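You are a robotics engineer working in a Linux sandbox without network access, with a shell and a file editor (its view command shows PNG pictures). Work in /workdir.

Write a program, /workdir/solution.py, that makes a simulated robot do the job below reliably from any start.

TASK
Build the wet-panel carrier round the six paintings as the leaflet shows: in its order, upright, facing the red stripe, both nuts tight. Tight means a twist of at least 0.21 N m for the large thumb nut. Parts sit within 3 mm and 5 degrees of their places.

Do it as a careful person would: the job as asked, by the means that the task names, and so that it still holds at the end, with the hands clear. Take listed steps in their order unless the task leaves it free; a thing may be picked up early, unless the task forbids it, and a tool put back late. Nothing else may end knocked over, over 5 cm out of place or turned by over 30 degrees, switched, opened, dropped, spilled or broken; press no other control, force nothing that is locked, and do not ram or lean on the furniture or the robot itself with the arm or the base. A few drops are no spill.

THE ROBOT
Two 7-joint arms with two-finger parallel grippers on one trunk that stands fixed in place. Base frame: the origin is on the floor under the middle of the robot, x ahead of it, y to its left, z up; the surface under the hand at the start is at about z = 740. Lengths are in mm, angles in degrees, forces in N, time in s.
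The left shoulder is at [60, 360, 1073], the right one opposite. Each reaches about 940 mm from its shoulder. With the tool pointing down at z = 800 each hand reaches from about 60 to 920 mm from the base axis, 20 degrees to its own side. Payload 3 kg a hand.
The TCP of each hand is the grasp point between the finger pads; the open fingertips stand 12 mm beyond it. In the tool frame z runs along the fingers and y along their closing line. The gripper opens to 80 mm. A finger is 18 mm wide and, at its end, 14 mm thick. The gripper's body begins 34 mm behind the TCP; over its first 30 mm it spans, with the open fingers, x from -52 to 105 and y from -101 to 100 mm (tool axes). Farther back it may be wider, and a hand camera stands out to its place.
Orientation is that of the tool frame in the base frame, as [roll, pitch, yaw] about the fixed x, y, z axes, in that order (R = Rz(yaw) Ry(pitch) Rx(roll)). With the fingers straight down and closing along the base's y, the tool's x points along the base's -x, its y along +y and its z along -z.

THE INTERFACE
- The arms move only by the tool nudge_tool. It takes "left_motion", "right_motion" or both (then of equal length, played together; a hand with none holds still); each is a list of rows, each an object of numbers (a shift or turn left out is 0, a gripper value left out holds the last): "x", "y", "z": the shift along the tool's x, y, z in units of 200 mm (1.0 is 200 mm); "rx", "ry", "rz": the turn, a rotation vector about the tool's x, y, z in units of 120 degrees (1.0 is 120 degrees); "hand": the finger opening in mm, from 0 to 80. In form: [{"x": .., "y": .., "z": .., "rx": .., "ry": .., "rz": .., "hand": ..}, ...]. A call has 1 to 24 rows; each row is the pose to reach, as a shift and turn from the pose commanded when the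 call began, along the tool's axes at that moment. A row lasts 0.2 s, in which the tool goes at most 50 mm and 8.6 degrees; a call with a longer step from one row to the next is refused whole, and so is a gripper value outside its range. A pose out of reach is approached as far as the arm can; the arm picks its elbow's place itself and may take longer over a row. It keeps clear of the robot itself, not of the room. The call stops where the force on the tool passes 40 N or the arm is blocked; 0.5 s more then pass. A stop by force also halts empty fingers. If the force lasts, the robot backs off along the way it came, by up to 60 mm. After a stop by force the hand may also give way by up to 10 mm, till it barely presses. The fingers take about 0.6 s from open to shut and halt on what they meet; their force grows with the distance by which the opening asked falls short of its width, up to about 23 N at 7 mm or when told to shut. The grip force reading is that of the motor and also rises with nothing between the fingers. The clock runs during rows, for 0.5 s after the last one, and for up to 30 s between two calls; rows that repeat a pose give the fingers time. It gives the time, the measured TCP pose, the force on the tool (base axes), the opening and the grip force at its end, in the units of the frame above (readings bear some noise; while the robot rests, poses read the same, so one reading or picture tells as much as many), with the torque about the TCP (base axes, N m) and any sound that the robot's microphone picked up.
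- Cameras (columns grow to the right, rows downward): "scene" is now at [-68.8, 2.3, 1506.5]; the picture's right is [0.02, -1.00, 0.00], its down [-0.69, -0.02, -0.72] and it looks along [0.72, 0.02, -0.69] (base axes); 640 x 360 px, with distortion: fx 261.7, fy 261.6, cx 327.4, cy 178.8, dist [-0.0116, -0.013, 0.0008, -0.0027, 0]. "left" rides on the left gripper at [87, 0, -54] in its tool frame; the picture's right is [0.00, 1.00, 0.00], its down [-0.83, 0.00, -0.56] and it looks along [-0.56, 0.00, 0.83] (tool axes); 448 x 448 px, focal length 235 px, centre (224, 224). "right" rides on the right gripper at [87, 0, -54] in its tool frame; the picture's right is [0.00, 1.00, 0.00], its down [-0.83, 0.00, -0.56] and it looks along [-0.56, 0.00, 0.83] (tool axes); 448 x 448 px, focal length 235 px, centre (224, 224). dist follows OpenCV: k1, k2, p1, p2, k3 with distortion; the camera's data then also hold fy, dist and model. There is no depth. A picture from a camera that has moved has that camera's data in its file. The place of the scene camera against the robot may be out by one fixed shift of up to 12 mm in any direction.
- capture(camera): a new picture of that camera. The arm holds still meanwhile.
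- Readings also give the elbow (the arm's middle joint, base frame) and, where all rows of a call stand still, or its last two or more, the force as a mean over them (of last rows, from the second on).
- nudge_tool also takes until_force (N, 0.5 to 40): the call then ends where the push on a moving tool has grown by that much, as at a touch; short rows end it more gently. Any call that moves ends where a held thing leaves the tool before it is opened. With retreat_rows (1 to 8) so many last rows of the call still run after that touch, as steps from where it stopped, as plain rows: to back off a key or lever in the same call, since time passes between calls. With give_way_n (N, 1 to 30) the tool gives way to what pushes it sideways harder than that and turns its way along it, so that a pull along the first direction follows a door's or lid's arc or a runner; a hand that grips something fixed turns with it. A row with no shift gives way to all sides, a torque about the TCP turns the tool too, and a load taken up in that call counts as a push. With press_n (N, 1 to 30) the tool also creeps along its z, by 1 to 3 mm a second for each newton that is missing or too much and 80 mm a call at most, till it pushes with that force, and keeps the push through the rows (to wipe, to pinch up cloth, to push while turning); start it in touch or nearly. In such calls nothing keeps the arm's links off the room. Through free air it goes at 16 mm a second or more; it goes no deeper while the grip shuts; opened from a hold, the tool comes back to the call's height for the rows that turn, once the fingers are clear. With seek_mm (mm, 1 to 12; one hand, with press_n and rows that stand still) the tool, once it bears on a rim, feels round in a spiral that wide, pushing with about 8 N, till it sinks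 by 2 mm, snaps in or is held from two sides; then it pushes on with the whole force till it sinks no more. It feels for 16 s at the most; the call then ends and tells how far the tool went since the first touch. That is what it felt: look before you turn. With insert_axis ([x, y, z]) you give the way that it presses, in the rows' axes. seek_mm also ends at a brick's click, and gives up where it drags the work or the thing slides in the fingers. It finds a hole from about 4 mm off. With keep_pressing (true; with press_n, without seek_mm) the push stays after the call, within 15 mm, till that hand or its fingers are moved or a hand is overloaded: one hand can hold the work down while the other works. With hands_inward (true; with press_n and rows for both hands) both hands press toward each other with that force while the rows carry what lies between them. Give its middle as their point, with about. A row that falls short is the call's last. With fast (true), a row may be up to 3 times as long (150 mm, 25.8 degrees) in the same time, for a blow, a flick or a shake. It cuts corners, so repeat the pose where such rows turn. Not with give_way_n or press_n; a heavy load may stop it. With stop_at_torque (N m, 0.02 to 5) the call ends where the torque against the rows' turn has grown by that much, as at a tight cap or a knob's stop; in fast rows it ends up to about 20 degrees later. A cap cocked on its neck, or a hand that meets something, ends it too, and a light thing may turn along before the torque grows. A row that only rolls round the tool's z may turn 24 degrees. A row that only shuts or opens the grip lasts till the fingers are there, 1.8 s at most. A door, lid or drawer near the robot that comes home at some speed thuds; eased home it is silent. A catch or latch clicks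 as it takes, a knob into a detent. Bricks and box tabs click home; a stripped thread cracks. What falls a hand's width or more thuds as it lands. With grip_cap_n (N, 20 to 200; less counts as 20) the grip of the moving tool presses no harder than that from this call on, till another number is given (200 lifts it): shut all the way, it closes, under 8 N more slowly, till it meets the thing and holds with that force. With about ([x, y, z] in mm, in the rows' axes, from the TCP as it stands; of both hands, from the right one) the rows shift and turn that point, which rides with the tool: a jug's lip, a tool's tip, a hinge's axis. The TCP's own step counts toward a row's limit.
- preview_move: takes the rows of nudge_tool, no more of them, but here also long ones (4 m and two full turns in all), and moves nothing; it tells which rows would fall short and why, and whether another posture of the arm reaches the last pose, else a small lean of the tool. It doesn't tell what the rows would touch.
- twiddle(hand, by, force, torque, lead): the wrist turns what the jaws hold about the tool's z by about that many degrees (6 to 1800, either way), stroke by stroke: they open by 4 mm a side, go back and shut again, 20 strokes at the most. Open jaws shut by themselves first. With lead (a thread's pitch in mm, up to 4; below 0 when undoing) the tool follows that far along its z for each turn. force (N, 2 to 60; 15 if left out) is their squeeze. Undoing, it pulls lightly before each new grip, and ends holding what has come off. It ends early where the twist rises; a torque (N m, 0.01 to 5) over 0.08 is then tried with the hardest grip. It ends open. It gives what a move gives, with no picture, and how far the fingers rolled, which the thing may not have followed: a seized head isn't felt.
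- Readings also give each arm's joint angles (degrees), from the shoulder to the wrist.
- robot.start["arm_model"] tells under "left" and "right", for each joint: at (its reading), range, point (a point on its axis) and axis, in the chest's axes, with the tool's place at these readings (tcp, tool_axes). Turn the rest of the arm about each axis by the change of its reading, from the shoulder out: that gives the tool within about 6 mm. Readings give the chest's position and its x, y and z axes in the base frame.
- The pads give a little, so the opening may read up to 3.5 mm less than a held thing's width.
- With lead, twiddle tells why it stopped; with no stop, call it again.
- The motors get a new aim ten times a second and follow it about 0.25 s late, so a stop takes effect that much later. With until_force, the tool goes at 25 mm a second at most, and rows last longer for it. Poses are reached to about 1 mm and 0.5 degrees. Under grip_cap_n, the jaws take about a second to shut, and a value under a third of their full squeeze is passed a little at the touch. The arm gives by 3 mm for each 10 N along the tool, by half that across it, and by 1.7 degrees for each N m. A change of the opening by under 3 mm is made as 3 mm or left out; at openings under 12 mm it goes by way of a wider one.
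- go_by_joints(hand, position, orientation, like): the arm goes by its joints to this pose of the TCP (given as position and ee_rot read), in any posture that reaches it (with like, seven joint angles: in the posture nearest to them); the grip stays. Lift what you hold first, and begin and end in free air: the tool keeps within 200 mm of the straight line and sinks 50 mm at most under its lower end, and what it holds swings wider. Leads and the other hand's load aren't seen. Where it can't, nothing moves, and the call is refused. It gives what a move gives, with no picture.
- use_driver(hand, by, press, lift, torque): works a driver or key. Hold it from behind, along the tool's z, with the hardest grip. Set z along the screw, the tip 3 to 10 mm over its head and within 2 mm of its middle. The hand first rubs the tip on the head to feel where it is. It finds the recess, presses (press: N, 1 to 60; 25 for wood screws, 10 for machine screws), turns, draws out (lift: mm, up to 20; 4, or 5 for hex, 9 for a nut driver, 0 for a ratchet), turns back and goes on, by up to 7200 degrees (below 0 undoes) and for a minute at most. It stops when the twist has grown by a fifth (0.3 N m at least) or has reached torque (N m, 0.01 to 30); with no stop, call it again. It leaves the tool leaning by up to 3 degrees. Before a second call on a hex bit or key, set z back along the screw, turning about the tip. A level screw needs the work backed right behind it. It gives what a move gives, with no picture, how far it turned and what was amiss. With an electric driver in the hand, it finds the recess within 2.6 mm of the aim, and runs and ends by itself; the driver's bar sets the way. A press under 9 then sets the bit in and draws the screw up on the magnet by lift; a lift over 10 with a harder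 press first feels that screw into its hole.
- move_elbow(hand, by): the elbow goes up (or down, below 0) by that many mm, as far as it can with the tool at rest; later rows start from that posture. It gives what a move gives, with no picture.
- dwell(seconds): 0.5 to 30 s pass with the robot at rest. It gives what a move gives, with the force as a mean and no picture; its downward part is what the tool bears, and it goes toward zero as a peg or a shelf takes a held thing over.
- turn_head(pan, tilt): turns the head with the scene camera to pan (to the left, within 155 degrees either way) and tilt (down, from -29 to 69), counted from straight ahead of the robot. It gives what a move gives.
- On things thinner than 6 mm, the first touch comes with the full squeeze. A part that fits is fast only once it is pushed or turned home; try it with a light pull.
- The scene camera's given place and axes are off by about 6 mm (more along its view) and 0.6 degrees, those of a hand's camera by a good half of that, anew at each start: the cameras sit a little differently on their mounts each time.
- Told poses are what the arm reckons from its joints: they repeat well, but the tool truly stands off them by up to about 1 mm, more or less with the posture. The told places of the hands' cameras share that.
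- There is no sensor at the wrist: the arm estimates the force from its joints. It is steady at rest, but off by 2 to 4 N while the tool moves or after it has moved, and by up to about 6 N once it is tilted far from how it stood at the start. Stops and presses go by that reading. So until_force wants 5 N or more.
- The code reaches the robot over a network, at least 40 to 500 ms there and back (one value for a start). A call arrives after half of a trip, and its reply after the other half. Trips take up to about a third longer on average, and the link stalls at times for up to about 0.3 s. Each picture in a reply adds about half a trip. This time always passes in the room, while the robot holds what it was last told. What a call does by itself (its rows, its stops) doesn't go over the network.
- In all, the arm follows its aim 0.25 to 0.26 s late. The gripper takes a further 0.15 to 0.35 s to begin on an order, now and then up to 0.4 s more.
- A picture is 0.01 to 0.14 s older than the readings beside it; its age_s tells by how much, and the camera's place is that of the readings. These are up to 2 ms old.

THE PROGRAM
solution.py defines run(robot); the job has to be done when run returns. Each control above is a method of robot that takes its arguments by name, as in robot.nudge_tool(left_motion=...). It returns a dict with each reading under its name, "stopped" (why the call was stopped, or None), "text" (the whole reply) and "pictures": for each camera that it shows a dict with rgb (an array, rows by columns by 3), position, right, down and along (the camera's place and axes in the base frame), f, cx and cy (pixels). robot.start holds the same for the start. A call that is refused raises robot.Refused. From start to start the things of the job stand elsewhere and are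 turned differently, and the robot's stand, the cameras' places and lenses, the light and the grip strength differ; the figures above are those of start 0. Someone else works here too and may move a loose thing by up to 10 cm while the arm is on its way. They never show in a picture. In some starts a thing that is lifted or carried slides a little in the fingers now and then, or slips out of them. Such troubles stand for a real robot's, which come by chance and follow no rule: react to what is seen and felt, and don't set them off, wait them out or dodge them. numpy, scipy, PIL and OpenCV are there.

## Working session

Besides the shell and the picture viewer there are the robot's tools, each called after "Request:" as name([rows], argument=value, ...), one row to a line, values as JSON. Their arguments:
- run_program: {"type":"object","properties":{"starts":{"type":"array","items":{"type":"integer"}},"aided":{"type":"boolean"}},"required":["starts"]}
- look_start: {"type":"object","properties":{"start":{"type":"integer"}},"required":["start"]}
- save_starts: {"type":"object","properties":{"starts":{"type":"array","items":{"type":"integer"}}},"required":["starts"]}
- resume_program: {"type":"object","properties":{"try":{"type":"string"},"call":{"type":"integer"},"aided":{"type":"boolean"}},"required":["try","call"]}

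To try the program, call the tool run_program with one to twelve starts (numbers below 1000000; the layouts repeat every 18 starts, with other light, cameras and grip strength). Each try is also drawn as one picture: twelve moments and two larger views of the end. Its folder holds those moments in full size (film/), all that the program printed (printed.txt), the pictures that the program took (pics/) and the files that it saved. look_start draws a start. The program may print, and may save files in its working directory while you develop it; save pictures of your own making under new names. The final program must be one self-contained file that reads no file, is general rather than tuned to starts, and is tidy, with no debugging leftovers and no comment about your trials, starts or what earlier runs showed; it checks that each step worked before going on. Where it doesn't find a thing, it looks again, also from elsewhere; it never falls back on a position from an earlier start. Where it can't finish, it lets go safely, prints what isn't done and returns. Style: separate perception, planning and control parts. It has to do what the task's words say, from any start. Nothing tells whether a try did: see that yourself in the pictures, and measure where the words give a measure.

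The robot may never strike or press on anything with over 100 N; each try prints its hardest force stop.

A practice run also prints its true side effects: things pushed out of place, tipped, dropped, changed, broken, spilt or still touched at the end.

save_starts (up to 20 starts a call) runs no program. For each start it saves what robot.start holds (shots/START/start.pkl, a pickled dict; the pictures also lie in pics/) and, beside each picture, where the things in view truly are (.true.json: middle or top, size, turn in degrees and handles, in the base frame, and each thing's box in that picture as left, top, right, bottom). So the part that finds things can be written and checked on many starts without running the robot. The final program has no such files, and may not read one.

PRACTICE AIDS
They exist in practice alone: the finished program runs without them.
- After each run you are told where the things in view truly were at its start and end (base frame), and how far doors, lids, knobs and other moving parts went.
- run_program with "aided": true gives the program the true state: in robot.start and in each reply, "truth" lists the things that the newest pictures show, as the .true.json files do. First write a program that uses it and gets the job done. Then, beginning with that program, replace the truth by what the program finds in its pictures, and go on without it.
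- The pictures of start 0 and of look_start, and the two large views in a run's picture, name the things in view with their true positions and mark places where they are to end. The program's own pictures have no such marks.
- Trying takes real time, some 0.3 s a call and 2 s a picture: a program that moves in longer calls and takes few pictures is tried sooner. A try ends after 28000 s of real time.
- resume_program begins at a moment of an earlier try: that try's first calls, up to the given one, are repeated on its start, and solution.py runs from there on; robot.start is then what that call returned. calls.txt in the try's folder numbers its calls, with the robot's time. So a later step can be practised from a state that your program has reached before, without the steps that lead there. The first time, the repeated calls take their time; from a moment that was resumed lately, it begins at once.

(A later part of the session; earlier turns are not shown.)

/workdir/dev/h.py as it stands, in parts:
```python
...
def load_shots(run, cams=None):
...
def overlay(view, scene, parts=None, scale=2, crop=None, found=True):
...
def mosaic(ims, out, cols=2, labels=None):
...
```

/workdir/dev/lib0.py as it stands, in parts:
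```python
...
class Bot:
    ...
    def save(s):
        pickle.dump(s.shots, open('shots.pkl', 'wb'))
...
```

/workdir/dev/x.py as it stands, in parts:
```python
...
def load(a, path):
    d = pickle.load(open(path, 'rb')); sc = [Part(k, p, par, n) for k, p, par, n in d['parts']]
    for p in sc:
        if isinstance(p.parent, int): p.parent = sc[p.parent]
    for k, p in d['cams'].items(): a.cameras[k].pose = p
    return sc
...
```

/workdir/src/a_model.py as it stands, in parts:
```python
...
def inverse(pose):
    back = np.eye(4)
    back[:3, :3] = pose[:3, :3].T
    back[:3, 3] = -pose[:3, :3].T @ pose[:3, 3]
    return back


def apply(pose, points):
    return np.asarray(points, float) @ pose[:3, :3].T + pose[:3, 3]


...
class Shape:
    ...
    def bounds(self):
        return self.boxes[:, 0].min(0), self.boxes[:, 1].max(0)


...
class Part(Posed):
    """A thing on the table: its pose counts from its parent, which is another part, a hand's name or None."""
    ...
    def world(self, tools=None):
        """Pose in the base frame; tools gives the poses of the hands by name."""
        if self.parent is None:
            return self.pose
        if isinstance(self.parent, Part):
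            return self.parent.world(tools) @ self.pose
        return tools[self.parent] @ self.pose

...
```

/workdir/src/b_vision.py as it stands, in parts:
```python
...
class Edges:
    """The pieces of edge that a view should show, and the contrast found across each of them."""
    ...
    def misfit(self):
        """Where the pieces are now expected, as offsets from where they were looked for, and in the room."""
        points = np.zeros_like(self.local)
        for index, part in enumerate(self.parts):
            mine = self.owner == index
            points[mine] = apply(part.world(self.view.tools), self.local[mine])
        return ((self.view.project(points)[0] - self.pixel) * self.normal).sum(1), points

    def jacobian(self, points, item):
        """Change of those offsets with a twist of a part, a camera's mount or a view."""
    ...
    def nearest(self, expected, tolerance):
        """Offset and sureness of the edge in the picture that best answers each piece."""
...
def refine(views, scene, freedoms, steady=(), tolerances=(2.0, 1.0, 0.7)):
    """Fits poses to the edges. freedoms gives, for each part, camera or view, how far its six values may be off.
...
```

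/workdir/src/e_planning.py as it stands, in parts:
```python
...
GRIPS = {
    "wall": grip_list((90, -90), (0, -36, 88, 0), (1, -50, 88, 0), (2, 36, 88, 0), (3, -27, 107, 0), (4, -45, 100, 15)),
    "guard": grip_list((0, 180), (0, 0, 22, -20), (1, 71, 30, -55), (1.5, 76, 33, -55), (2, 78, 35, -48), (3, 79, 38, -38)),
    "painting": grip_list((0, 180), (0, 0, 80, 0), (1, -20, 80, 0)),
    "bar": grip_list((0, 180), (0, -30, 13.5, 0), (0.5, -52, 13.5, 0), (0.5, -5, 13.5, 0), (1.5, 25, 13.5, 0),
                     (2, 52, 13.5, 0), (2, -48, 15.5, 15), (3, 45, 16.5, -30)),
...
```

```bash
cd /workdir/dev && cat > hd.py <<'E'
from h import *
def helds(run):
    """yields view, scene, part, gripped, true centre"""
    V,cams=load_shots(run); H=pickle.load(open(run+'/helds.pkl','rb'))
    for i,k,g,parts,cp in H:
        sc=[Part(kk,p,par,n) for kk,p,par,n in parts]
        for p in sc:
            if isinstance(p.parent,int): p.parent=sc[p.parent]
        part=[p for p in sc if p.held][0]; v=V[i]
        for n,p in cp.items(): cams[n].pose=p
        part.pose=g
        W=part.world(v.tools); lo,hi=part.shape.bounds; c=apply(W,(lo+hi)/2)
        C=[t for t in v.truth if k in t['name']]
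        t=min(C,key=lambda t:np.linalg.norm(np.array(t['centre'])-c)) if C else None
        yield v,sc,part,g,t
def true_slide(v,part,t):
    W=part.world(v.tools); lo,hi=part.shape.bounds; c=apply(W,(lo+hi)/2)
    return W[:3,:3].T@(np.array(t['centre'])-c)
E
cat > t41.py <<'E'
from hd import *
ims=[];L=[]
for s in (124,):
    last=None
    for v,sc,part,g,t in helds(f'/workdir/runs/046_start{s}'):
        if part.kind in('guard','painting'):
            nominal=min(GRIPS[part.kind],key=lambda G:np.abs(inverse(G.pose)-g).max())
            part.pose=inverse(nominal.pose)
            print(v.tag,part.name,nominal.cost,true_slide(v,part,t),t['tilt'])
            if v.tag in sys.argv[1:]: ims.append(overlay(v,sc,[part],3,(150,0,300,448))); L.append(v.tag)
if ims: mosaic(ims,'/workdir/tmp/m1.png',4,L)
E
python t41.py | head -24
```

```text
124 guard 1.5 [-0.92  0.26 -0.21] 0
129 guard 1.5 [-1.64  0.   -0.95] 0
137 guard 0 [-1.59  0.25 -0.79] 0
142 guard 0 [-1.71 -0.27 -1.24] 0
145 guard 0 [ 2.63 -0.01 -1.42] 4
150 guard 0 [ 2.11 -0.32 -0.74] 1
168 guard 1.5 [0.66 0.57 0.23] 0
173 guard 1.5 [0.28 0.68 0.14] 0
181 guard 0 [-0.69  0.45 -0.9 ] 0
186 guard 0 [-0.33  0.01 -0.42] 0
189 guard 0 [-0.11 -0.51 -1.06] 4
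194 guard 0 [-0.34 -0.48 -1.22] 0
211 purple painting 0 [ 0.79  0.41 -0.04] 0
216 purple painting 0 [-0.43  0.83 -0.57] 0
219 purple painting 0 [-0.21  0.12 -0.88] 4
224 purple painting 0 [-1.28  0.67 -0.89] 1
242 blue painting 0 [ 1.33  0.42 -0.58] 0
247 blue painting 0 [ 0.88  0.32 -1.21] 0
250 blue painting 0 [ 0.87  0.19 -0.63] 3
255 blue painting 0 [ 0.91 -0.26 -0.88] 0
275 green painting 0 [-0.58  1.01 -0.18] 0
280 green painting 0 [ 0.29 -0.69 -0.24] 0
283 green painting 0 [ 0.45 -0.52 -0.14] 4
292 green painting 0 [-0.58 -0.2   0.11] 1
```

```bash
cd /workdir/dev && python t41.py 124 129 137 142 145 211 216 219 > /dev/null; python - <<'E'
from PIL import Image
im=Image.open('/workdir/tmp/m1.png'); print(im.size); im.resize((im.size[0]*2//3,im.size[1]*2//3),Image.LANCZOS).save('/workdir/tmp/m1.png')
E
```

```text
(1800, 2688)
```

View /workdir/tmp/m1.png

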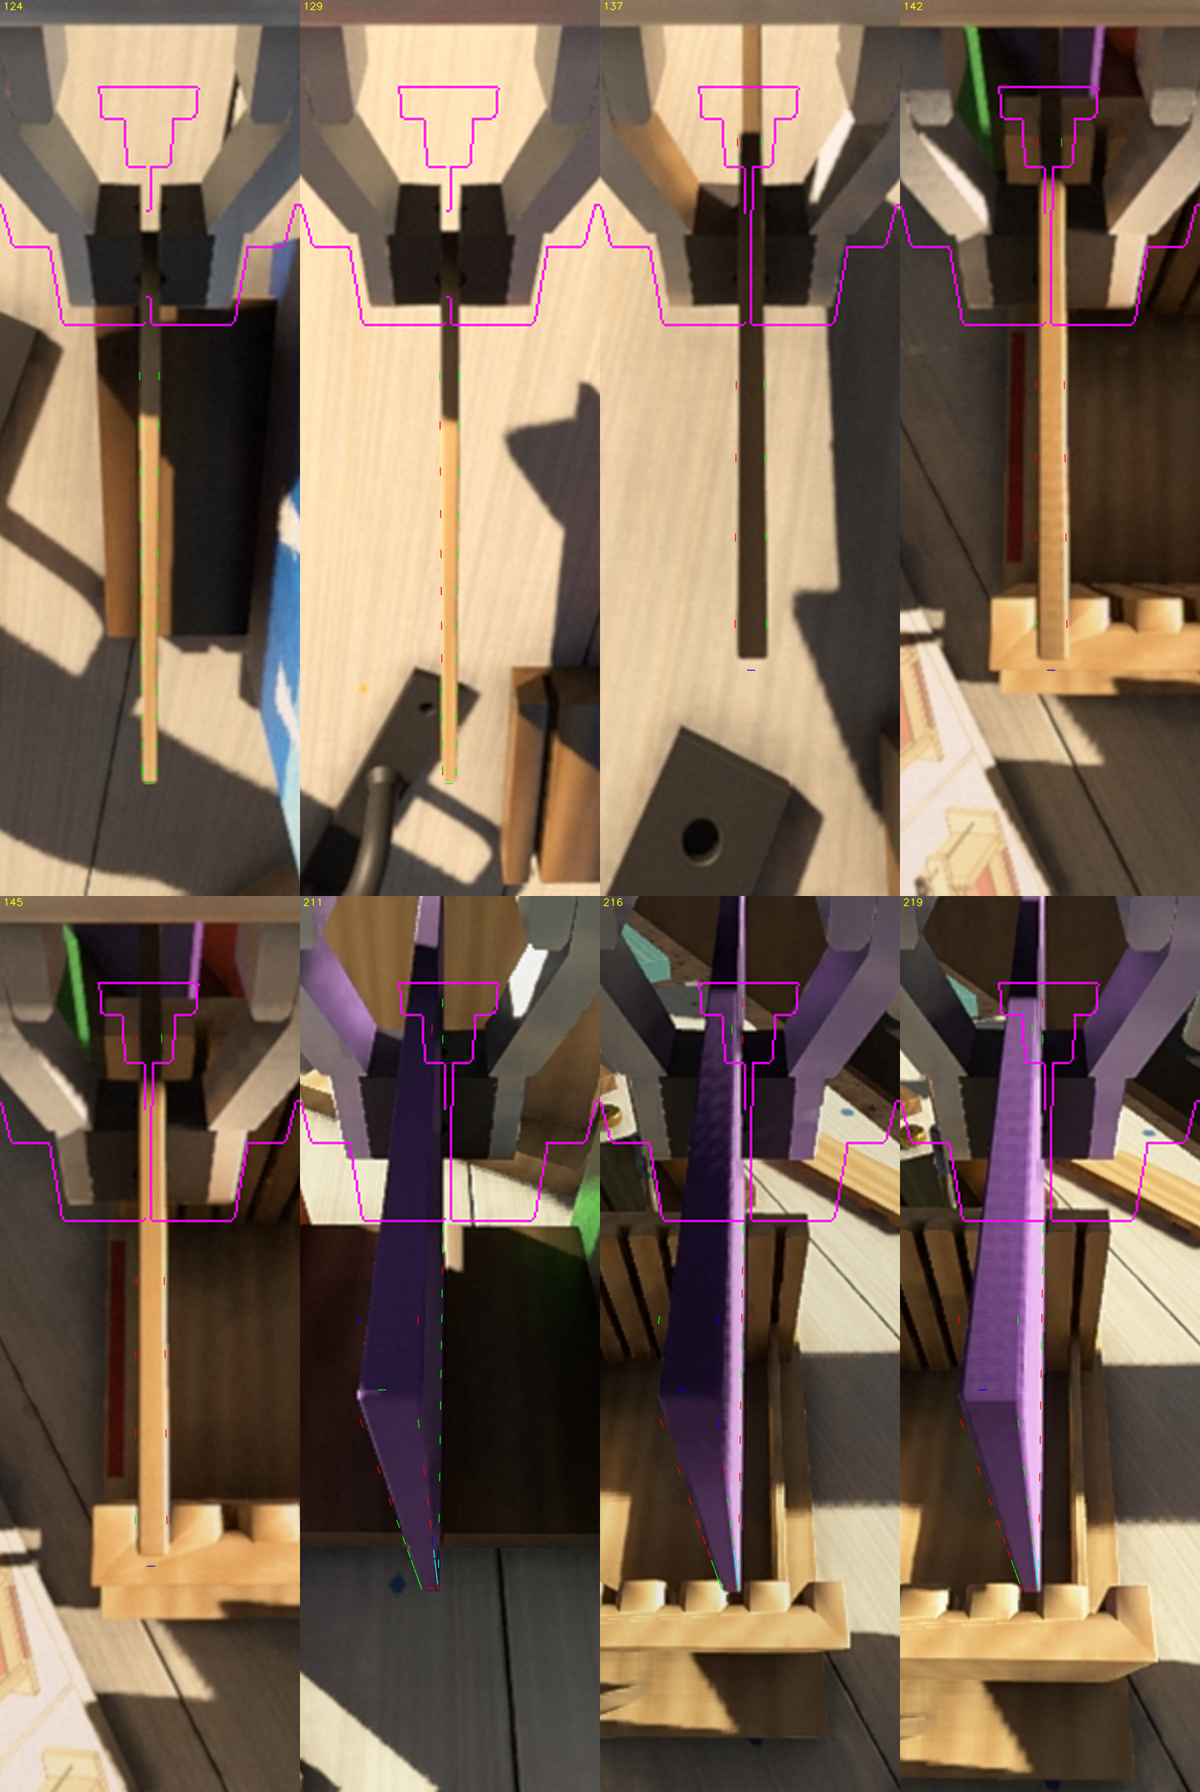

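```bash
cd /workdir/dev && cat > t42.py <<'E'
from hd import *
import re
for run in sorted(glob.glob('/workdir/runs/04[6-9]_start*')) if len(sys.argv)<2 else sorted(glob.glob(f'/workdir/runs/0{sys.argv[1]}_start*')):
    if not os.path.exists(run+'/helds.pkl'): continue
    out=[]; prev=None; holds=0
    for v,sc,part,g,t in helds(run):
        if t is None: continue
        T=v.tools[part.parent]; c=apply(inverse(T),t['centre'])
        nominal=min(GRIPS[part.kind],key=lambda G:np.abs(inverse(G.pose)-g).max()); lo,hi=part.shape.bounds
        key=(part.name,sc.index(part),nominal.cost,part.parent)
        if prev is None or prev[0]!=key or int(v.tag)-prev[2]>14:
            prev=(key,apply(inverse(nominal.pose),(lo+hi)/2),int(v.tag)); holds+=1; first=True
        else: first=False
        d=T[:3,:3]@(c-prev[1])
        if np.linalg.norm(d)>2.8 and not(part.kind=='handle' and t['tilt']>20): out.append('%s#%s%s dz %.0f dxy %.0f tilt %d'%(part.name.split()[0],v.tag,'*' if first else '',d[2],np.hypot(*d[:2]),t['tilt']))
        prev=(key,c,int(v.tag))
    print(run[-8:],holds,out)
E
python t42.py
```

```text
start110 7 []
start111 1 []
start113 16 ['handle#487* dz 1 dxy 5 tilt 16', 'handle#491* dz 3 dxy 16 tilt 20']
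start114 15 ['guard#233 dz 1 dxy 9 tilt 0', 'guard#246* dz -0 dxy 10 tilt 0']
start115 1 []
start116 14 []
start117 16 ['wall#98 dz 1 dxy 3 tilt 0', 'guard#190* dz -1 dxy 5 tilt 0']
start121 3 []
start122 14 []
start123 18 ['yellow#333* dz -23 dxy 1 tilt 0']
start124 14 []
start125 14 []
```

```bash
cd /workdir && for f in runs/045_start*; do echo "$(basename $f): $(grep -h '^N held' $f/log.txt | sed -e 's/  */ /g' -e 's/\[ /[/g' | awk -F'[][]' '{split($4,a," "); if (a[3]>2.5||a[3]<-2.5) printf "%s z%s p%s; ", substr($1,8), a[3], a[5]}' | cut -c1-330) LEFT $(grep -c '^  #.*left the tool' $f/log.txt)"; done; cat src/d_geometry.py
```

```text
045_start108: guard  z13.5 p1.6; guard  z9. p5.6; guard  z3. p-4.8;  LEFT 0
045_start109: guard  z9. p-8.; handle  z4.5 p1.6; nut  z3. p0.8;  LEFT 0
045_start110: guard  z7.5 p5.6;  LEFT 1
045_start111: guard  z4.5 p5.6; guard  z7.5 p4.8; guard  z12. p4.8; purple painting  z6. p0.8; blue painting  z10.5 p0.; red painting  z3. p0.; red painting  z4.5 p0.;  LEFT 0
045_start112:  LEFT 0
045_start113: green painting  z10.5 p0.8;  LEFT 1
045_start114:  LEFT 1
045_start115: wall  z6. p8.; guard  z13.5 p-6.4;  LEFT 1
045_start116: guard  z13.5 p-2.4; blue painting  z9. p0.8;  LEFT 2
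045_start118: wall  z4.5 p5.6; bar  z3. p4.;  LEFT 0
045_start119:  LEFT 0
045_start120:  LEFT 0


# =====================================================================================
# Planning: reach and clearance
# =====================================================================================

SIDE = {"left": 1.0, "right": -1.0}
DOWN = np.diag([-1.0, 1.0, -1.0, 1.0])


def tool_pose(x, y, z, yaw=0.0, lean=0.0):
    """A tool that points down. At yaw 0 its camera looks along x; a lean lowers the camera's side."""
    return frame(x, y, z, yaw, -lean) @ DOWN


PARK = {hand: tool_pose(330, 620 * SIDE[hand], 1100) for hand in HANDS}


def shoulder(hand):
    return np.array([60.0, 360.0 * SIDE[hand], 1073.0])


def swing_and_yaw(hand, pose):
    """The tool's lean as a rotation vector, and its yaw counted the way round that the wrist allows."""
    axis = np.cross(-Z, pose[:3, 2])
    swing = unit(axis + 1e-12) * np.degrees(np.arctan2(np.linalg.norm(axis), -pose[2, 2]))
    yaw = yaw_of(from_twist(np.r_[0, 0, 0, -swing]) @ pose @ DOWN)
    away = pose[:3, 3] - shoulder(hand)
    middle = np.degrees(np.arctan2(away[1], away[0])) - 45 * SIDE[hand]
    return swing, middle + wrap(yaw - middle)


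def forearm(hand, pose):
    """The wrist's middle and the way from it to the flange, with the elbow up."""
    along = pose[:3, 2]
    flange = pose[:3, 3] - 207 * along
    heading = unit((flange - shoulder(hand)) * [1, 1, 0]) - 0.45 * Z
    outward = unit(heading - (heading @ along) * along)
    return flange - 88 * outward, outward, unit(heading)


def reach_left(hand, pose):
    """How much is to spare at the nearest of the arm's limits, in mm; a degree of a joint counts as 3.

    A stretched arm rolls its tool farther than the wrist alone can, by swinging its elbow aside.
    """
    wrist, outward, heading = forearm(hand, pose)
    along = pose[:3, 2]
    stretch = np.linalg.norm(wrist - shoulder(hand))
    roll = np.degrees(np.arctan2(-pose[:3, 1] @ outward, -pose[:3, 0] @ outward))
    bend = np.degrees(np.arccos(heading @ along))
    beyond = abs(wrap(roll + 45 * SIDE[hand])) - 160
    rolling = min(max(stretch - 470, 0) / 6, 24) - beyond
    return min(719 - stretch - 1.5 * max(beyond, 0), stretch - 230, 3 * rolling, 3 * (bend - 12))


def blend(hand, start, end, share):
    """A pose on the straight way between two poses of a tool."""
    (swing0, yaw0), (swing1, yaw1) = swing_and_yaw(hand, start), swing_and_yaw(hand, end)
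    if np.linalg.norm(to_twist(inverse(start) @ end)[3:]) < 25:
        yaw1 = yaw0 + wrap(yaw1 - yaw0)
    place = start[:3, 3] + share * (end[:3, 3] - start[:3, 3])
    return from_twist(np.r_[place, swing0 + share * (swing1 - swing0)]) @ frame(yaw=yaw0 + share * (yaw1 - yaw0)) @ DOWN


def way(hand, poses, step, turn):
    """Poses along the given ones, at most a step and a turn apart; the first is left out."""
    result = []
    for start, end in zip(poses, poses[1:]):
        sample = np.abs(to_twist(inverse(start) @ blend(hand, start, end, 0.01))) * 100
        count = int(np.ceil(max(np.linalg.norm(sample[:3]) / step, np.linalg.norm(sample[3:]) / turn, 1e-3)))
        result += [blend(hand, start, end, (k + 1) / count) for k in range(count)]
    return result


class Linkage:
    """The joints of one arm."""

    def __init__(self, model, chest):
        self.at, self.limits = np.array(model["at"]), np.array(model["range"])
        self.points, self.axes = apply(chest, model["point"]), unit(np.array(model["axis"]) @ chest[:3, :3].T)
        tool = np.eye(4)
        tool[:3, :3], tool[:3, 3] = Rotation.from_matrix(np.transpose(model["tool_axes"])).as_matrix(), model["tcp"]
        self.tool = chest @ tool

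    def forward(self, angles):
        """The tool's pose at these joint angles, and its shift and turn for a degree of each joint."""
        turns = Rotation.from_rotvec(self.axes * (angles - self.at)[:, None], degrees=True).as_matrix()
        chain, points, axes = np.eye(4), [], []
        for turn, point, axis in zip(turns, self.points, self.axes):
            points.append(apply(chain, point))
            axes.append(chain[:3, :3] @ axis)
            chain = chain @ np.r_[np.c_[turn, point - turn @ point], [[0, 0, 0, 1]]]
        pose = chain @ self.tool
        return pose, np.c_[np.radians(np.cross(axes, pose[:3, 3] - np.array(points))), axes].T

    def easy_posture(self, hand, pose):
        """The joint angles for a pose, with the elbow as nearly above the line from shoulder to wrist as the roll allows."""
        angles = np.array([0.0, 10, 0, 115, 0, 55, 0])
        for goal in way(hand, [self.forward(angles)[0], pose], 150.0, 25.0) + [pose] * 4:
            self._approach(angles, goal, fixed=2)
        excess = angles[6] - np.clip(angles[6], self.limits[6, 0] + 1, self.limits[6, 1] - 1)
        for share in [1 / 8] * 8 + [0] * 3 if excess else []:
            angles[6] -= share * excess
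            self._approach(angles, pose, fixed=6)
        return np.clip(angles, *self.limits.T)

    def _approach(self, angles, goal, fixed):
        now, rates = self.forward(angles)
        miss = np.r_[goal[:3, 3] - now[:3, 3], to_twist(goal @ inverse(now))[3:]]
        rates[:, fixed] = 0
        angles += np.linalg.solve(rates.T @ rates + 0.001 * np.eye(7), rates.T @ miss)


class Solids:
    """Boxes placed in the room."""

    def __init__(self, placed):
        placed = list(placed) or [(frame(z=-1000), np.zeros((1, 2, 3)))]
        self.middle = np.concatenate([apply(pose, boxes.mean(1)) for pose, boxes in placed])
        self.half = np.concatenate([(boxes[:, 1] - boxes[:, 0]) / 2 for _, boxes in placed])
        self.axes = np.concatenate([np.tile(pose[:3, :3].T, (len(boxes), 1, 1)) for pose, boxes in placed])

    @classmethod
    def of_parts(cls, parts, tools=None):
        return cls((part.world(tools), part.shape.hull) for part in parts)

    def lowest(self):
        return (self.middle[:, 2] - (np.abs(self.axes[:, :, 2]) * self.half).sum(1)).min()

    def gap_to(self, other, enough=60.0):
        """The gap to other solids, never taken too large and no larger than enough; below 0 they overlap."""
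        offset = other.middle[None] - self.middle[:, None]
        radii = np.linalg.norm(self.half, axis=1)[:, None] + np.linalg.norm(other.half, axis=1)
        i, j = np.nonzero(np.linalg.norm(offset, axis=2) < radii + enough)
        if not len(i):
            return enough
        mine, theirs = self.axes[i], other.axes[j]
        crossed = np.cross(mine[:, :, None], theirs[:, None]).reshape(-1, 9, 3)
        size = np.linalg.norm(crossed, axis=2, keepdims=True)
        tests = np.concatenate([mine, theirs, crossed / np.maximum(size, 1e-3)], axis=1)
        spans = [(np.abs(tests @ axes.transpose(0, 2, 1)) * half[:, None]).sum(2)
                 for axes, half in ((mine, self.half[i]), (theirs, other.half[j]))]
        apart = np.abs((tests * offset[i, j][:, None]).sum(2)) - spans[0] - spans[1]
        apart[:, 6:][size[..., 0] < 1e-3] = -1e3
        return min(apart.max(1).min(), enough)


def arm_boxes(hand, pose):
    """The wrist and the forearm, roughly."""
    wrist = forearm(hand, pose)[0]
    line = wrist - shoulder(hand)
    length = np.clip(np.linalg.norm(line), 200, 718)
    ahead = (length ** 2 + 327 ** 2 - 393 ** 2) / (2 * length)
    rise = np.arctan2(line[2], np.hypot(*line[:2])) - np.arctan2(np.sqrt(327 ** 2 - ahead ** 2), length - ahead)
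    link = frame(*wrist, np.degrees(np.arctan2(line[1], line[0])), -np.degrees(rise))
    return [(pose, np.array([[(-50, -50, -290), (50, 50, -215)]], float)),
            (link, np.array([[(-393, -70, -55), (55, 70, 55)]], float))]


def other(hand):
    return HANDS[1 - HANDS.index(hand)]


class Room:
    """What one hand, and what it holds, has to keep clear of."""

    def __init__(self, hand, parts, tools, gaps, neighbours=None):
        """neighbours are the poses of the other hand to reckon with; its present one if left out."""
        self.hand, self.gap = hand, gaps[hand]
        self.load = [part for part in parts if part.holder == hand]
        self.things = Solids.of_parts([part for part in parts if part.holder is None])
        second, placed = other(hand), []
        for pose in [tools[second]] if neighbours is None else neighbours:
            placed += [(pose, finger_boxes(gaps[second])), (pose, PALM_BOXES)] + arm_boxes(second, pose)
            placed += [(part.world({second: pose}), part.shape.hull) for part in parts if part.holder == second]
        self.neighbour = Solids(placed)

    def spare(self, pose, gap=None, loaded=True):
        """The room left at a pose from the things, from the other arm less a margin, and from the well-known table."""
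        placed = [(pose, finger_boxes(self.gap if gap is None else gap)), (pose, PALM_BOXES)]
        placed += [(part.world({self.hand: pose}), part.shape.hull) for part in self.load if loaded]
        solids = Solids(placed + arm_boxes(self.hand, pose))
        height = solids.lowest() - TABLE
        return min(solids.gap_to(self.things), solids.gap_to(self.neighbour) - 10, 10 * height, height + 10)

    def clear(self, poses, wanted):
        return all(self.spare(pose) >= wanted for pose in poses)

    def routes(self, start, goal, linkage, angles):
        """Ways to a goal over the top of things, the lowest first: a rise, a swing and a descent.

        Each is given as the two poses aloft and the joint angles to swing to, or None for a straight swing.
        """
        near = min(self.spare(start) - 2, self.spare(goal) - 2, 15.0)
        for margin, by_joints in ((35.0, True), (25.0, False), (12.0, True), (5.0, False)):
            for height in np.arange(min(start[2, 3], goal[2, 3]), 1200, 40):
                first, last = self._aloft(start, height), self._aloft(goal, height)
                posture = linkage.easy_posture(self.hand, last) if by_joints else None
                if by_joints:
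                    shares = np.linspace(0, 1, int(np.abs(posture - angles).max() / 4) + 3)
                    leaving = angles + linkage.easy_posture(self.hand, first) - linkage.easy_posture(self.hand, start)
                    swing = [linkage.forward(leaving + share * (posture - leaving))[0] for share in shares]
                else:
                    swing = way(self.hand, [first, last], 25.0, 10.0)
                ends = way(self.hand, [start, first], 15.0, 10.0) + way(self.hand, [goal, last], 15.0, 10.0)
                if self.clear(swing, margin) and self.clear(ends, min(near, margin)):
                    yield first, last, posture
                    break

    def _aloft(self, pose, height):
        """The pose raised to a height and, if need be, drawn in toward the shoulder."""
        pose = raised(pose, max(height - pose[2, 3], 0))
        line = forearm(self.hand, pose)[0] - shoulder(self.hand)
        return frame(*(-unit(line * [1, 1, 0]) * 1.2 * max(np.linalg.norm(line) - 712, 0))) @ pose


def look_pose(target, distance, heading, elevation):
    """The tool pose from which its camera looks at a point, with that heading and from that angle above."""
    pose = tool_pose(0, 0, 0, heading, 55.8 - elevation)
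    eye = pose @ CAMERA_MOUNT
    pose[:3, 3] = np.asarray(target) - distance * eye[:3, 2] - eye[:3, 3]
    return pose


def viewpoints(room, target, headings, distances=(250, 300, 350), elevations=(32, 42, 55)):
    """Tool poses from which the hand can look at a point, the best first; headings are the best ways to look."""
    choices = itertools.product(headings, (0, -18, 18, -36, 36), enumerate(distances), enumerate(elevations))
    for heading, off, (_, distance), (_, elevation) in sorted(choices, key=lambda c: abs(c[1]) / 20 + c[2][0] + c[3][0]):
        pose = look_pose(target, distance, heading + off, elevation)
        if reach_left(room.hand, pose) > 15 and pose[0, 3] > 280 and room.spare(pose, 80) > 20:
            yield pose
```

```bash
cd /workdir/dev && cat > t43.py <<'E'
from hd import *
# apparent half thickness of held panels at their nominal in-hand pose
for run in sorted(glob.glob('/workdir/runs/046_start*')):
    R={}
    for v,sc,part,g,t in helds(run):
        if t is None or part.kind not in('guard','painting'): continue
        nominal=min(GRIPS[part.kind],key=lambda G:np.abs(inverse(G.pose)-g).max()); part.pose=inverse(nominal.pose)
        if np.linalg.norm(true_slide(v,part,t))>3.5: continue
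        refine([v],sc,{part:(1.5,.3,0,.5,0,.5)},tolerances=(2.5,1.5,1))
        e=Edges(v,[part],sc,6)
        if not len(e.pixel): continue
        f,s=e.nearest(np.zeros(len(e.pixel)),1.5); J=e.jacobian(e.misfit()[1],part)[:,1]
        H=part.shape.bounds[1][2]
        for nm,m in (('top',e.local[:,2]>H-.1),('end',(abs(e.local[:,0])>74.9)&(e.local[:,2]<H-.1))):
            w=[]
            for sd in(-1,1):
                mm=m&(e.local[:,1]*sd>1.9)&(s>.5)&(abs(J)>1)
                if mm.sum()>=2: w.append(2+sd*np.median(f[mm]/J[mm]))
            if len(w)==2: R.setdefault((part.kind,nominal.cost>0,nm),[]).append(sum(w))
    print(run[-3:],{f'{k[0][0]}{int(k[1])}{k[2]}':'%.2f±%.2f'%(np.median(x),np.std(x)) for k,x in sorted(R.items())})
E
python t43.py
```

```text
110 {'g0top': '3.80±0.18', 'g1top': '4.02±0.22'}
111 {}
113 {'g0top': '3.85±0.24', 'g1top': '3.94±0.31', 'p0end': '3.96±0.10', 'p0top': '4.01±0.12'}
114 {'g0top': '3.86±0.23', 'g1top': '3.98±0.12', 'p0end': '3.95±0.09', 'p0top': '3.97±0.17'}
115 {}
116 {'g0top': '3.94±0.08', 'g1top': '3.90±0.03', 'p0end': '3.94±0.10', 'p0top': '3.89±0.11'}
117 {'g0top': '3.84±0.22', 'g1top': '3.95±0.11', 'p0end': '3.98±0.08', 'p0top': '3.82±0.10'}
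121 {}
122 {'g0top': '3.94±0.15', 'g1top': '3.86±0.17', 'p0end': '3.97±0.06', 'p0top': '4.01±0.07'}
123 {'g0top': '4.03±0.12', 'g1top': '4.00±0.14', 'p0end': '4.02±0.11', 'p0top': '4.05±0.20'}
124 {'g0top': '3.85±0.26', 'g1top': '4.14±0.43', 'p0end': '3.97±0.12', 'p0top': '3.84±0.12'}
125 {'g0top': '3.97±0.12', 'g1top': '4.12±0.10', 'p0end': '4.00±0.13', 'p0top': '4.04±0.14'}
```

```bash
cd /workdir && cat src/c_finding.py
```

```text
# =====================================================================================
# Perception: finding the things on the table
# =====================================================================================

class Overhead:
    """What several views agree on at a given height, as maps seen from above.

    A cell holds a level edge's strength times the cosine and sine of twice its direction,
    so that clutter cancels out, and how far it stands out by the warm colour of wood.
    """

    CELL = 3.0

    def __init__(self, views, area, known, farthest=750.0):
        self.views, self.low, self.farthest = views, np.array(area[0], float), farthest
        self.count = np.ceil((np.array(area[1]) - self.low) / self.CELL).astype(int)
        self.masks = [uncovered(view, known).astype(np.float32) for view in views]
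        self.levels = {}

    def level(self, height):
        if height not in self.levels:
            xs, ys = np.meshgrid(*[low + (np.arange(2 * count) - 0.5) * self.CELL / 2
                                   for low, count in zip(self.low, self.count)], indexing="ij")
            points = np.stack([xs, ys, np.full(xs.shape, TABLE + height)], -1)
            total, weights = 0.0, 0.6
            for view, mask in zip(self.views, self.masks):
                pixels, depth = view.project(points)
                distance = np.linalg.norm(points - view.eye[:3, 3], axis=-1)
                weight = view.sample(pixels, mask) * view.shows(pixels) * np.clip((self.farthest - distance) / 250, 0, 1)
                total = total + weight[..., None] * self._features(view.sample(pixels), depth / view.focal[0])
                weights = weights + weight
            agreed = cv2.resize((total / weights[..., None]).astype(np.float32), tuple(self.count[::-1]),
                                interpolation=cv2.INTER_AREA)
            edges, warm = agreed[..., :2], np.maximum(agreed[..., 2] - 0.3, 0)
            self.levels[height] = np.dstack([cv2.GaussianBlur(edges, (0, 0), 0.6) - 0.7 * cv2.GaussianBlur(edges, (0, 0), 3.5),
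                                             cv2.GaussianBlur(warm, (0, 0), 1.0) - cv2.GaussianBlur(warm, (0, 0), 9.0)])
        return self.levels[height]

    def _features(self, image, pixel_size):
        smooth = cv2.GaussianBlur(image @ OPPONENT, (0, 0), 0.7)
        along_x, along_y = (cv2.Sobel(smooth, cv2.CV_32F, *order, scale=0.125) for order in ((0, 1), (1, 0)))
        xx, yy, xy = ((a * b).sum(-1) for a, b in ((along_x, along_x), (along_y, along_y), (along_x, along_y)))
        light = np.abs(smooth[..., 0]) + 25
        contrast = np.sqrt((xx + yy) * 150 / light) * pixel_size / (self.CELL / 2)
        strength = sureness(contrast / 1.6) / (xx + yy + 1e-6)
        return np.dstack([(yy - xx) * strength, -2 * xy * strength, np.clip(smooth[..., 1] / light * 6 - 0.5, 0, 1)])

    def likely_poses(self, group, count, yaws):
        """The poses on the table at which a group of parts fits best, the best first."""
        marks = landmarks(group)
        pad = int(np.linalg.norm(marks[:, :2], axis=1).max() / self.CELL) + 2
        maps = {height: np.pad(self.level(height), ((pad, pad), (pad, pad), (0, 0))) for height in set(marks[:, 2])}
        peaks = []
        for yaw in yaws:
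            cells = np.round(apply(frame(yaw=yaw), marks[:, :3])[:, :2] / self.CELL).astype(int) + pad
            score, answers = np.zeros(self.count, np.float32), {}
            for (i, j), (height, direction) in zip(cells, marks[:, 2:]):
                if (height, direction) not in answers:
                    twice = np.radians(2 * (direction + yaw))
                    answers[height, direction] = maps[height] @ np.float32(Z if direction < 0 else [np.cos(twice), np.sin(twice), 0])
                score += answers[height, direction][i:i + self.count[0], j:j + self.count[1]]
            tops = np.argwhere(score >= cv2.dilate(score, np.ones((7, 7), np.uint8)))
            tops = tops[np.argsort(-score[tuple(tops.T)])[:count]]
            peaks += [(score[i, j], *(self.low + np.array([i, j]) * self.CELL), yaw) for i, j in tops]
        chosen = []
        for _, *peak in sorted(peaks, reverse=True):
            if all(np.hypot(peak[0] - x, peak[1] - y) > 14 or abs(wrap(peak[2] - yaw)) > 15 for x, y, yaw in chosen):
                chosen.append(peak)
            if len(chosen) == count:
                break
        return [frame(x, y, TABLE, yaw) for x, y, yaw in chosen]


def uncovered(view, parts):
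    """The pixels of a view that show neither the fingers nor one of the parts."""
    mask = np.zeros(view.free.shape, np.uint8)
    for part in parts:
        for box in part.shape.boxes if part.kind == "leaflet" else part.shape.hull:
            pixels, depth = view.project(apply(part.world(view.tools), box_corners(box)))
            if depth.min() > 20:
                cv2.fillConvexPoly(mask, cv2.convexHull(np.round(pixels).astype(np.int32)), 1)
    return view.free & (cv2.dilate(mask, np.ones((3, 3), np.uint8)) == 0)


WOOD = {"wall": list(itertools.product([0], np.linspace(-70, 70, 13), (20, 64, WALL_HEIGHT))),
        "stand": list(itertools.product((-15, 15), np.linspace(-58, 58, 9), [STAND_HEIGHT])),
        "bar": list(itertools.product(np.linspace(-108, 108, 9), (-16, 16), [BAR_HEIGHT]))}


def landmarks(group):
    """What shows of a group from above, in its first part's frame: x, y, z and an edge's direction, or -1 for wood."""
    poses = [inverse(group[0].world()) @ part.world() for part in group]
    solids = np.concatenate([np.sort(apply(pose, part.shape.boxes), axis=1) for pose, part in zip(poses, group)])
    marks = []
    for pose, part in zip(poses, group):
        marks += [(*apply(pose, point), -1) for point in WOOD.get(part.kind, ())]
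        pieces = part.shape.pieces
        for piece in pieces[(np.abs(pieces[:, 5]) < 0.1) & ((pieces[:, 6] > 6.2) | (part.kind != "wall"))]:
            along = pose[:3, :3] @ piece[3:6]
            across = np.cross(along, Z)
            middle = apply(pose, piece[:3]) + piece[10] * across
            probes = middle + [[-1.5], [1.5]] * across + (0.5 + abs(piece[10])) * Z
            if not ((probes[:, None] < solids[:, 1]).all(2) & (probes[:, None, :2] > solids[:, 0, :2]).all(2)).any():
                marks.append((*middle, np.round(np.degrees(np.arctan2(along[1], along[0]))) % 180))
    return np.round(marks, 1)


def new_group(kind):
    """A thing as it stands at the start: the part that is on the table, followed by those that it holds."""
    base = Part(kind, frame(z=TABLE))
    if kind == "stand":
        return [base, Part("wall", frame(z=STAND_HEIGHT), base)]
    if kind == "rack":
        return [base] + [Part("painting" if slot else "guard", frame(0, y, SLOT_FLOOR), base) for slot, y in enumerate(SLOT_Y)]
    return [base]


MOUNT_SLACK = (3, 3, 4.5, 0.35, 0.35, 0.35)
VIEW_SLACK = (0.5, 0.5, 0.5, 0.06, 0.06, 0.06)
TURNS = {"nut": [0], "rack": range(0, 360, 4), "leaflet": range(-130, -49, 2)}


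def sliding(part, shift=3.0, turn=2.0):
    """How far the six values of a part that stands on the table may be off."""
    return shift, shift, 0, 0, 0, turn * (part.kind != "nut")


def group_support(views, scene, group):
    """How well the views bear out a group of parts; its weakest member counts half."""
    shares = []
    for part in group:
        share, amount = support(views, scene, part)
        shares.append((share * amount + 0.3 * 5) / (amount + 5))
    return (np.mean(shares) + min(shares)) / 2


def calibrate(views, scene, tolerances):
    """Fits the cameras' mounts together with the things that stand on the table."""
    freedoms = {part: sliding(part, 4, 3) for part in scene if part.parent is None}
    freedoms.update({view.camera: MOUNT_SLACK for view in views})
    refine(views, scene, freedoms, tolerances=tolerances)


def find_floor(views, area):
    """Finds the floor with cameras that aren't calibrated yet, and calibrates them on it."""
    floor, cameras, answers = Part("floor", frame(z=TABLE)), {view.camera for view in views}, []
    for floor.pose in Overhead(views, area, []).likely_poses([floor], 3, range(0, 180, 4)):
        for camera in cameras:
            camera.pose = np.eye(4)
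        calibrate(views, [floor], (7, 5, 4, 3, 2, 1))
        answers.append((group_support(views, [floor], [floor]), floor.pose, {camera: camera.pose for camera in cameras}))
    DEBUG.append(("floor", [a[:2] for a in answers]))  #dbg
    share, floor.pose, mounts = max(answers, key=lambda answer: answer[0])
    for camera in cameras:
        camera.pose = mounts[camera]
    return floor, share


def locate(group, views, known, overhead, tries=4):
    """Puts a group of parts where the views bear it out best, clear of the known ones. Returns that support."""
    base, scene, answers = group[0], known + group, [(0.0, group[0].pose)]
    taken = Solids.of_parts([part for part in known if part.holder is None])
    flips = (0, 180) if base.kind == "stand" else (0,)
    for pose in overhead.likely_poses(group, 60, TURNS.get(base.kind, range(0, 180, 4))):
        for flip in flips:
            base.pose = pose @ frame(yaw=flip)
            if Solids.of_parts(group).gap_to(taken) > -5:
                search(views, scene, base, sliding(base, 6, 4), (1.2, 1.2, 1, 1, 1, 1))
                refine(views, scene, {base: sliding(base)}, tolerances=(1.5, 1.0))
                answers.append((group_support(views, scene, group), base.pose))
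        if len(answers) > tries * len(flips) and max(share for share, _ in answers) > 0.62:
            break
    DEBUG.append((base.kind, answers[1:]))  #dbg
    share, base.pose = max(answers, key=lambda answer: answer[0])
    return share


def colours_at(views, scene, part, points):
    """The colours of points of a part in each view that shows them, and nan in the others."""
    colours = []
    for view in views:
        spots = apply(part.world(view.tools), points)
        pixels, depth = view.project(spots)
        shown = view.shows(pixels) & ~hidden(spots, view, scene) & (depth > 30) & (depth < 750)
        colours.append(np.where(shown[:, None], view.sample(pixels[None])[0], np.nan))
    return np.array(colours)


def known_mean(values, default=0.0):
    values = values[np.isfinite(values)]
    return values.mean() if len(values) > 5 else default


def stripe_lead(views, scene, floor):
    """How much redder the floor is along the edge where its stripe should be than along the opposite one."""
    redness = []
    for y in (-78, 78):
        red, green, _ = colours_at(views, scene, floor, [(x, y, FLOOR_TOP + 0.5) for x in range(-50, 51, 5)]).T
        redness.append(known_mean((red - green) / (red + green + 10)))
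    return redness[0] - redness[1]


def groove_lead(views, scene, wall):
    """How much more the face that should be grooved is striped at the grooves' pitch than the other face."""
    depths = []
    for x in (8.3, -8.3):
        line = [(x, y, z) for z in (40, 60, 80, 100) for y in np.arange(-72, 72, 2.25)]
        light = np.log(colours_at(views, scene, wall, line).sum(2) + 30).reshape(len(views), 4, 8, 8)
        wave = (light * np.exp(2j * np.pi * np.arange(8) / 8)).mean(3).reshape(len(views), -1)
        depths.append(max(abs(known_mean(row)) for row in wave))
    return depths[0] - depths[1]


def facing(views, part, sign):
    """The views that look at one side of a panel from well off its plane."""
    return [view for view in views if sign * unit(apply(inverse(part.world(view.tools)), view.eye[:3, 3]))[1] > 0.2]


def faces_backward(views, scene, painting):
    """Whether the side that should be painted is plain, while the other one shows a picture."""
    spreads = []
    for sign in (-1, 1):
        grid = [(x, 2.3 * sign, z) for x in range(-66, 67, 4) for z in range(56, 95, 4)]
        shown = [colours[colours.max(1) < 250] for colours in colours_at(facing(views, painting, sign), scene, painting, grid)]
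        spreads.append([(colours / (colours.sum(1, keepdims=True) + 20)).std(0).sum() for colours in shown if len(colours) > 200])
    painting.spreads = spreads  #dbg
    return all(spreads) and max(spreads[0]) < 0.028 and min(spreads[1]) > 2.5 * max(spreads[0])


HUES = {"purple": (280, 25), "blue": (216, 20), "green": (112, 28), "yellow": (48, 10), "orange": (25, 8), "red": (1, 10)}


def name_paintings(views, scene, paintings):
    """Names the paintings after their colours, as seen near their tops, where others shine on them least."""
    shares = []
    for painting in paintings:
        colours = [colours_at(views, scene, painting, [(x, 0, PAINTING_HEIGHT + 0.3) for x in range(-70, 71, 2)])]
        for sign in (-1, 1):
            grid = [(x, 2.3 * sign, z) for x in range(-68, 69, 4) for z in range(60, 97, 6)]
            colours.append(colours_at(facing(views, painting, sign), scene, painting, grid))
        colours = np.nan_to_num(np.concatenate([some.reshape(-1, 3) for some in colours]))
        hue, saturation, value = cv2.cvtColor(np.float32(colours[None] / 255), cv2.COLOR_RGB2HSV)[0].T
        weight = np.clip(saturation - 0.12, 0, 0.4) * np.minimum(value * 3, 1)
        shares.append([np.exp(-0.5 * (wrap(hue - middle) / width) ** 2) @ weight / (weight.sum() + 1)
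                       for middle, width in HUES.values()])
    rows, columns = linear_sum_assignment(-np.log(np.array(shares) + 0.02))
    for row, column in zip(rows, columns):
        paintings[row].name = list(HUES)[column] + " painting"
    DEBUG.append(("colours", np.array(shares)))  #dbg
    return np.array(shares)[rows, columns].min()


WORK_AREA = ((300, -740), (1020, 740))
THINGS = ("rack", "rack", "handle", "bar", "stand", "stand", "nut", "nut")
FOUND = 0.55


def turn_round(part):
    part.pose = part.pose @ frame(yaw=180)


def read_details(views, parts):
    """Settles what the outlines leave open: the sides of the stripe, the grooves and the pictures, and the colours.

    Returns whether the stripe and the colours were plain to see.
    """
    floor = next(part for part in parts if part.kind == "floor")
    if stripe_lead(views, parts, floor) < 0:
        turn_round(floor)
    for part in parts:
        if part.kind == "wall" and groove_lead(views, parts, part) < -0.08:
            turn_round(part)
        if part.kind == "painting" and faces_backward(views, parts, part):
            turn_round(part)
    clearness = name_paintings(views, parts, [part for part in parts if part.kind == "painting"])
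    DEBUG.append(("details", stripe_lead(views, parts, floor), clearness))  #dbg
    return stripe_lead(views, parts, floor) > 0.04 and clearness > 0.15


def first_scene(views):
    """All the things of the job as the views show them, and the names of those that they leave in doubt."""
    floor, share = find_floor(views, WORK_AREA)
    parts, doubts = [floor], [] if share >= FOUND else ["floor"]
    for kind in THINGS:
        group = new_group(kind)
        share = locate(group, views, parts, Overhead(views, WORK_AREA, parts))
        if share < FOUND:
            doubts.append(kind)
            continue
        parts += group
        if kind != "nut":
            calibrate(views, parts, (2, 1))
    if not doubts and not read_details(views, parts):
        doubts.append("colours")
    leaflet, middle = new_group("leaflet"), floor.pose[:2, 3]
    if locate(leaflet, views, parts, Overhead(views, (middle + (100, -450), middle + (560, 450)), parts, 1000)) > 0.45:
        parts += leaflet
    return parts, doubts


def table_area(views, parts):
    """The corners of a rectangle that is all table: that round the parts, widened to the table's edges where they show."""
    corners = np.concatenate([apply(part.world(), box_corners(np.array(part.shape.bounds)))[:, :2]
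                              for part in parts if part.kind != "leaflet"])
    inner = np.array([corners.min(0), corners.max(0)])
    area = inner.copy()
    for side, axis in ((0, 0), (0, 1), (1, 1)):
        outward, strip = 2 * side - 1, inner.copy()
        strip[:, axis] = np.sort(inner[side, axis] + outward * np.array([-15, 285]))
        lines = Overhead(views, strip, parts).level(0)[..., 0] * (2 * axis - 1)
        edges = strip[0, axis] + Overhead.CELL * np.flatnonzero(np.percentile(lines, 35, axis=1 - axis) > 0.15)
        if len(edges):
            area[side, axis] = outward * max((outward * edges).min() - 15, outward * inner[side, axis])
    return area


def joint_support(views, scene, parts):
    """The share of the edges of all these parts that the views bear out."""
    shares, amounts = np.transpose([support(views, scene, part) for part in parts])
    return shares @ amounts / max(amounts.sum(), 1.0)


def follow_up(views, parts):
    """Fits the known things anew, and looks all over for those that have gone. Returns the ones not found."""
    gone = []
    for base in [part for part in parts if part.parent is None and part.kind != "leaflet"]:
        group, pose = [base] + [part for part in parts if part.base is base and part is not base], base.pose
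        search(views, parts, base, sliding(base, 9, 5), (1.2, 1.2, 1, 1, 1, 1))
        refine(views, parts, {base: sliding(base)}, tolerances=(1.5, 1.0))
        DEBUG.append(("follow", base.kind, joint_support(views, parts, group)))  #dbg
        if joint_support(views, parts, group) < FOUND:
            base.pose = pose
            gone.append(group)
    for group in list(gone):
        known, pose = [part for part in parts if not any(part in missing for missing in gone)], group[0].pose
        locate(group, views, known, Overhead(views, WORK_AREA, known))
        if joint_support(views, known + group, group) < FOUND:
            group[0].pose = pose
            continue
        gone.remove(group)
        if group[0].kind == "floor" and stripe_lead(views, parts, group[0]) < 0:
            turn_round(group[0])
    return [group[0] for group in gone]


DEBUG = []  #dbg
```

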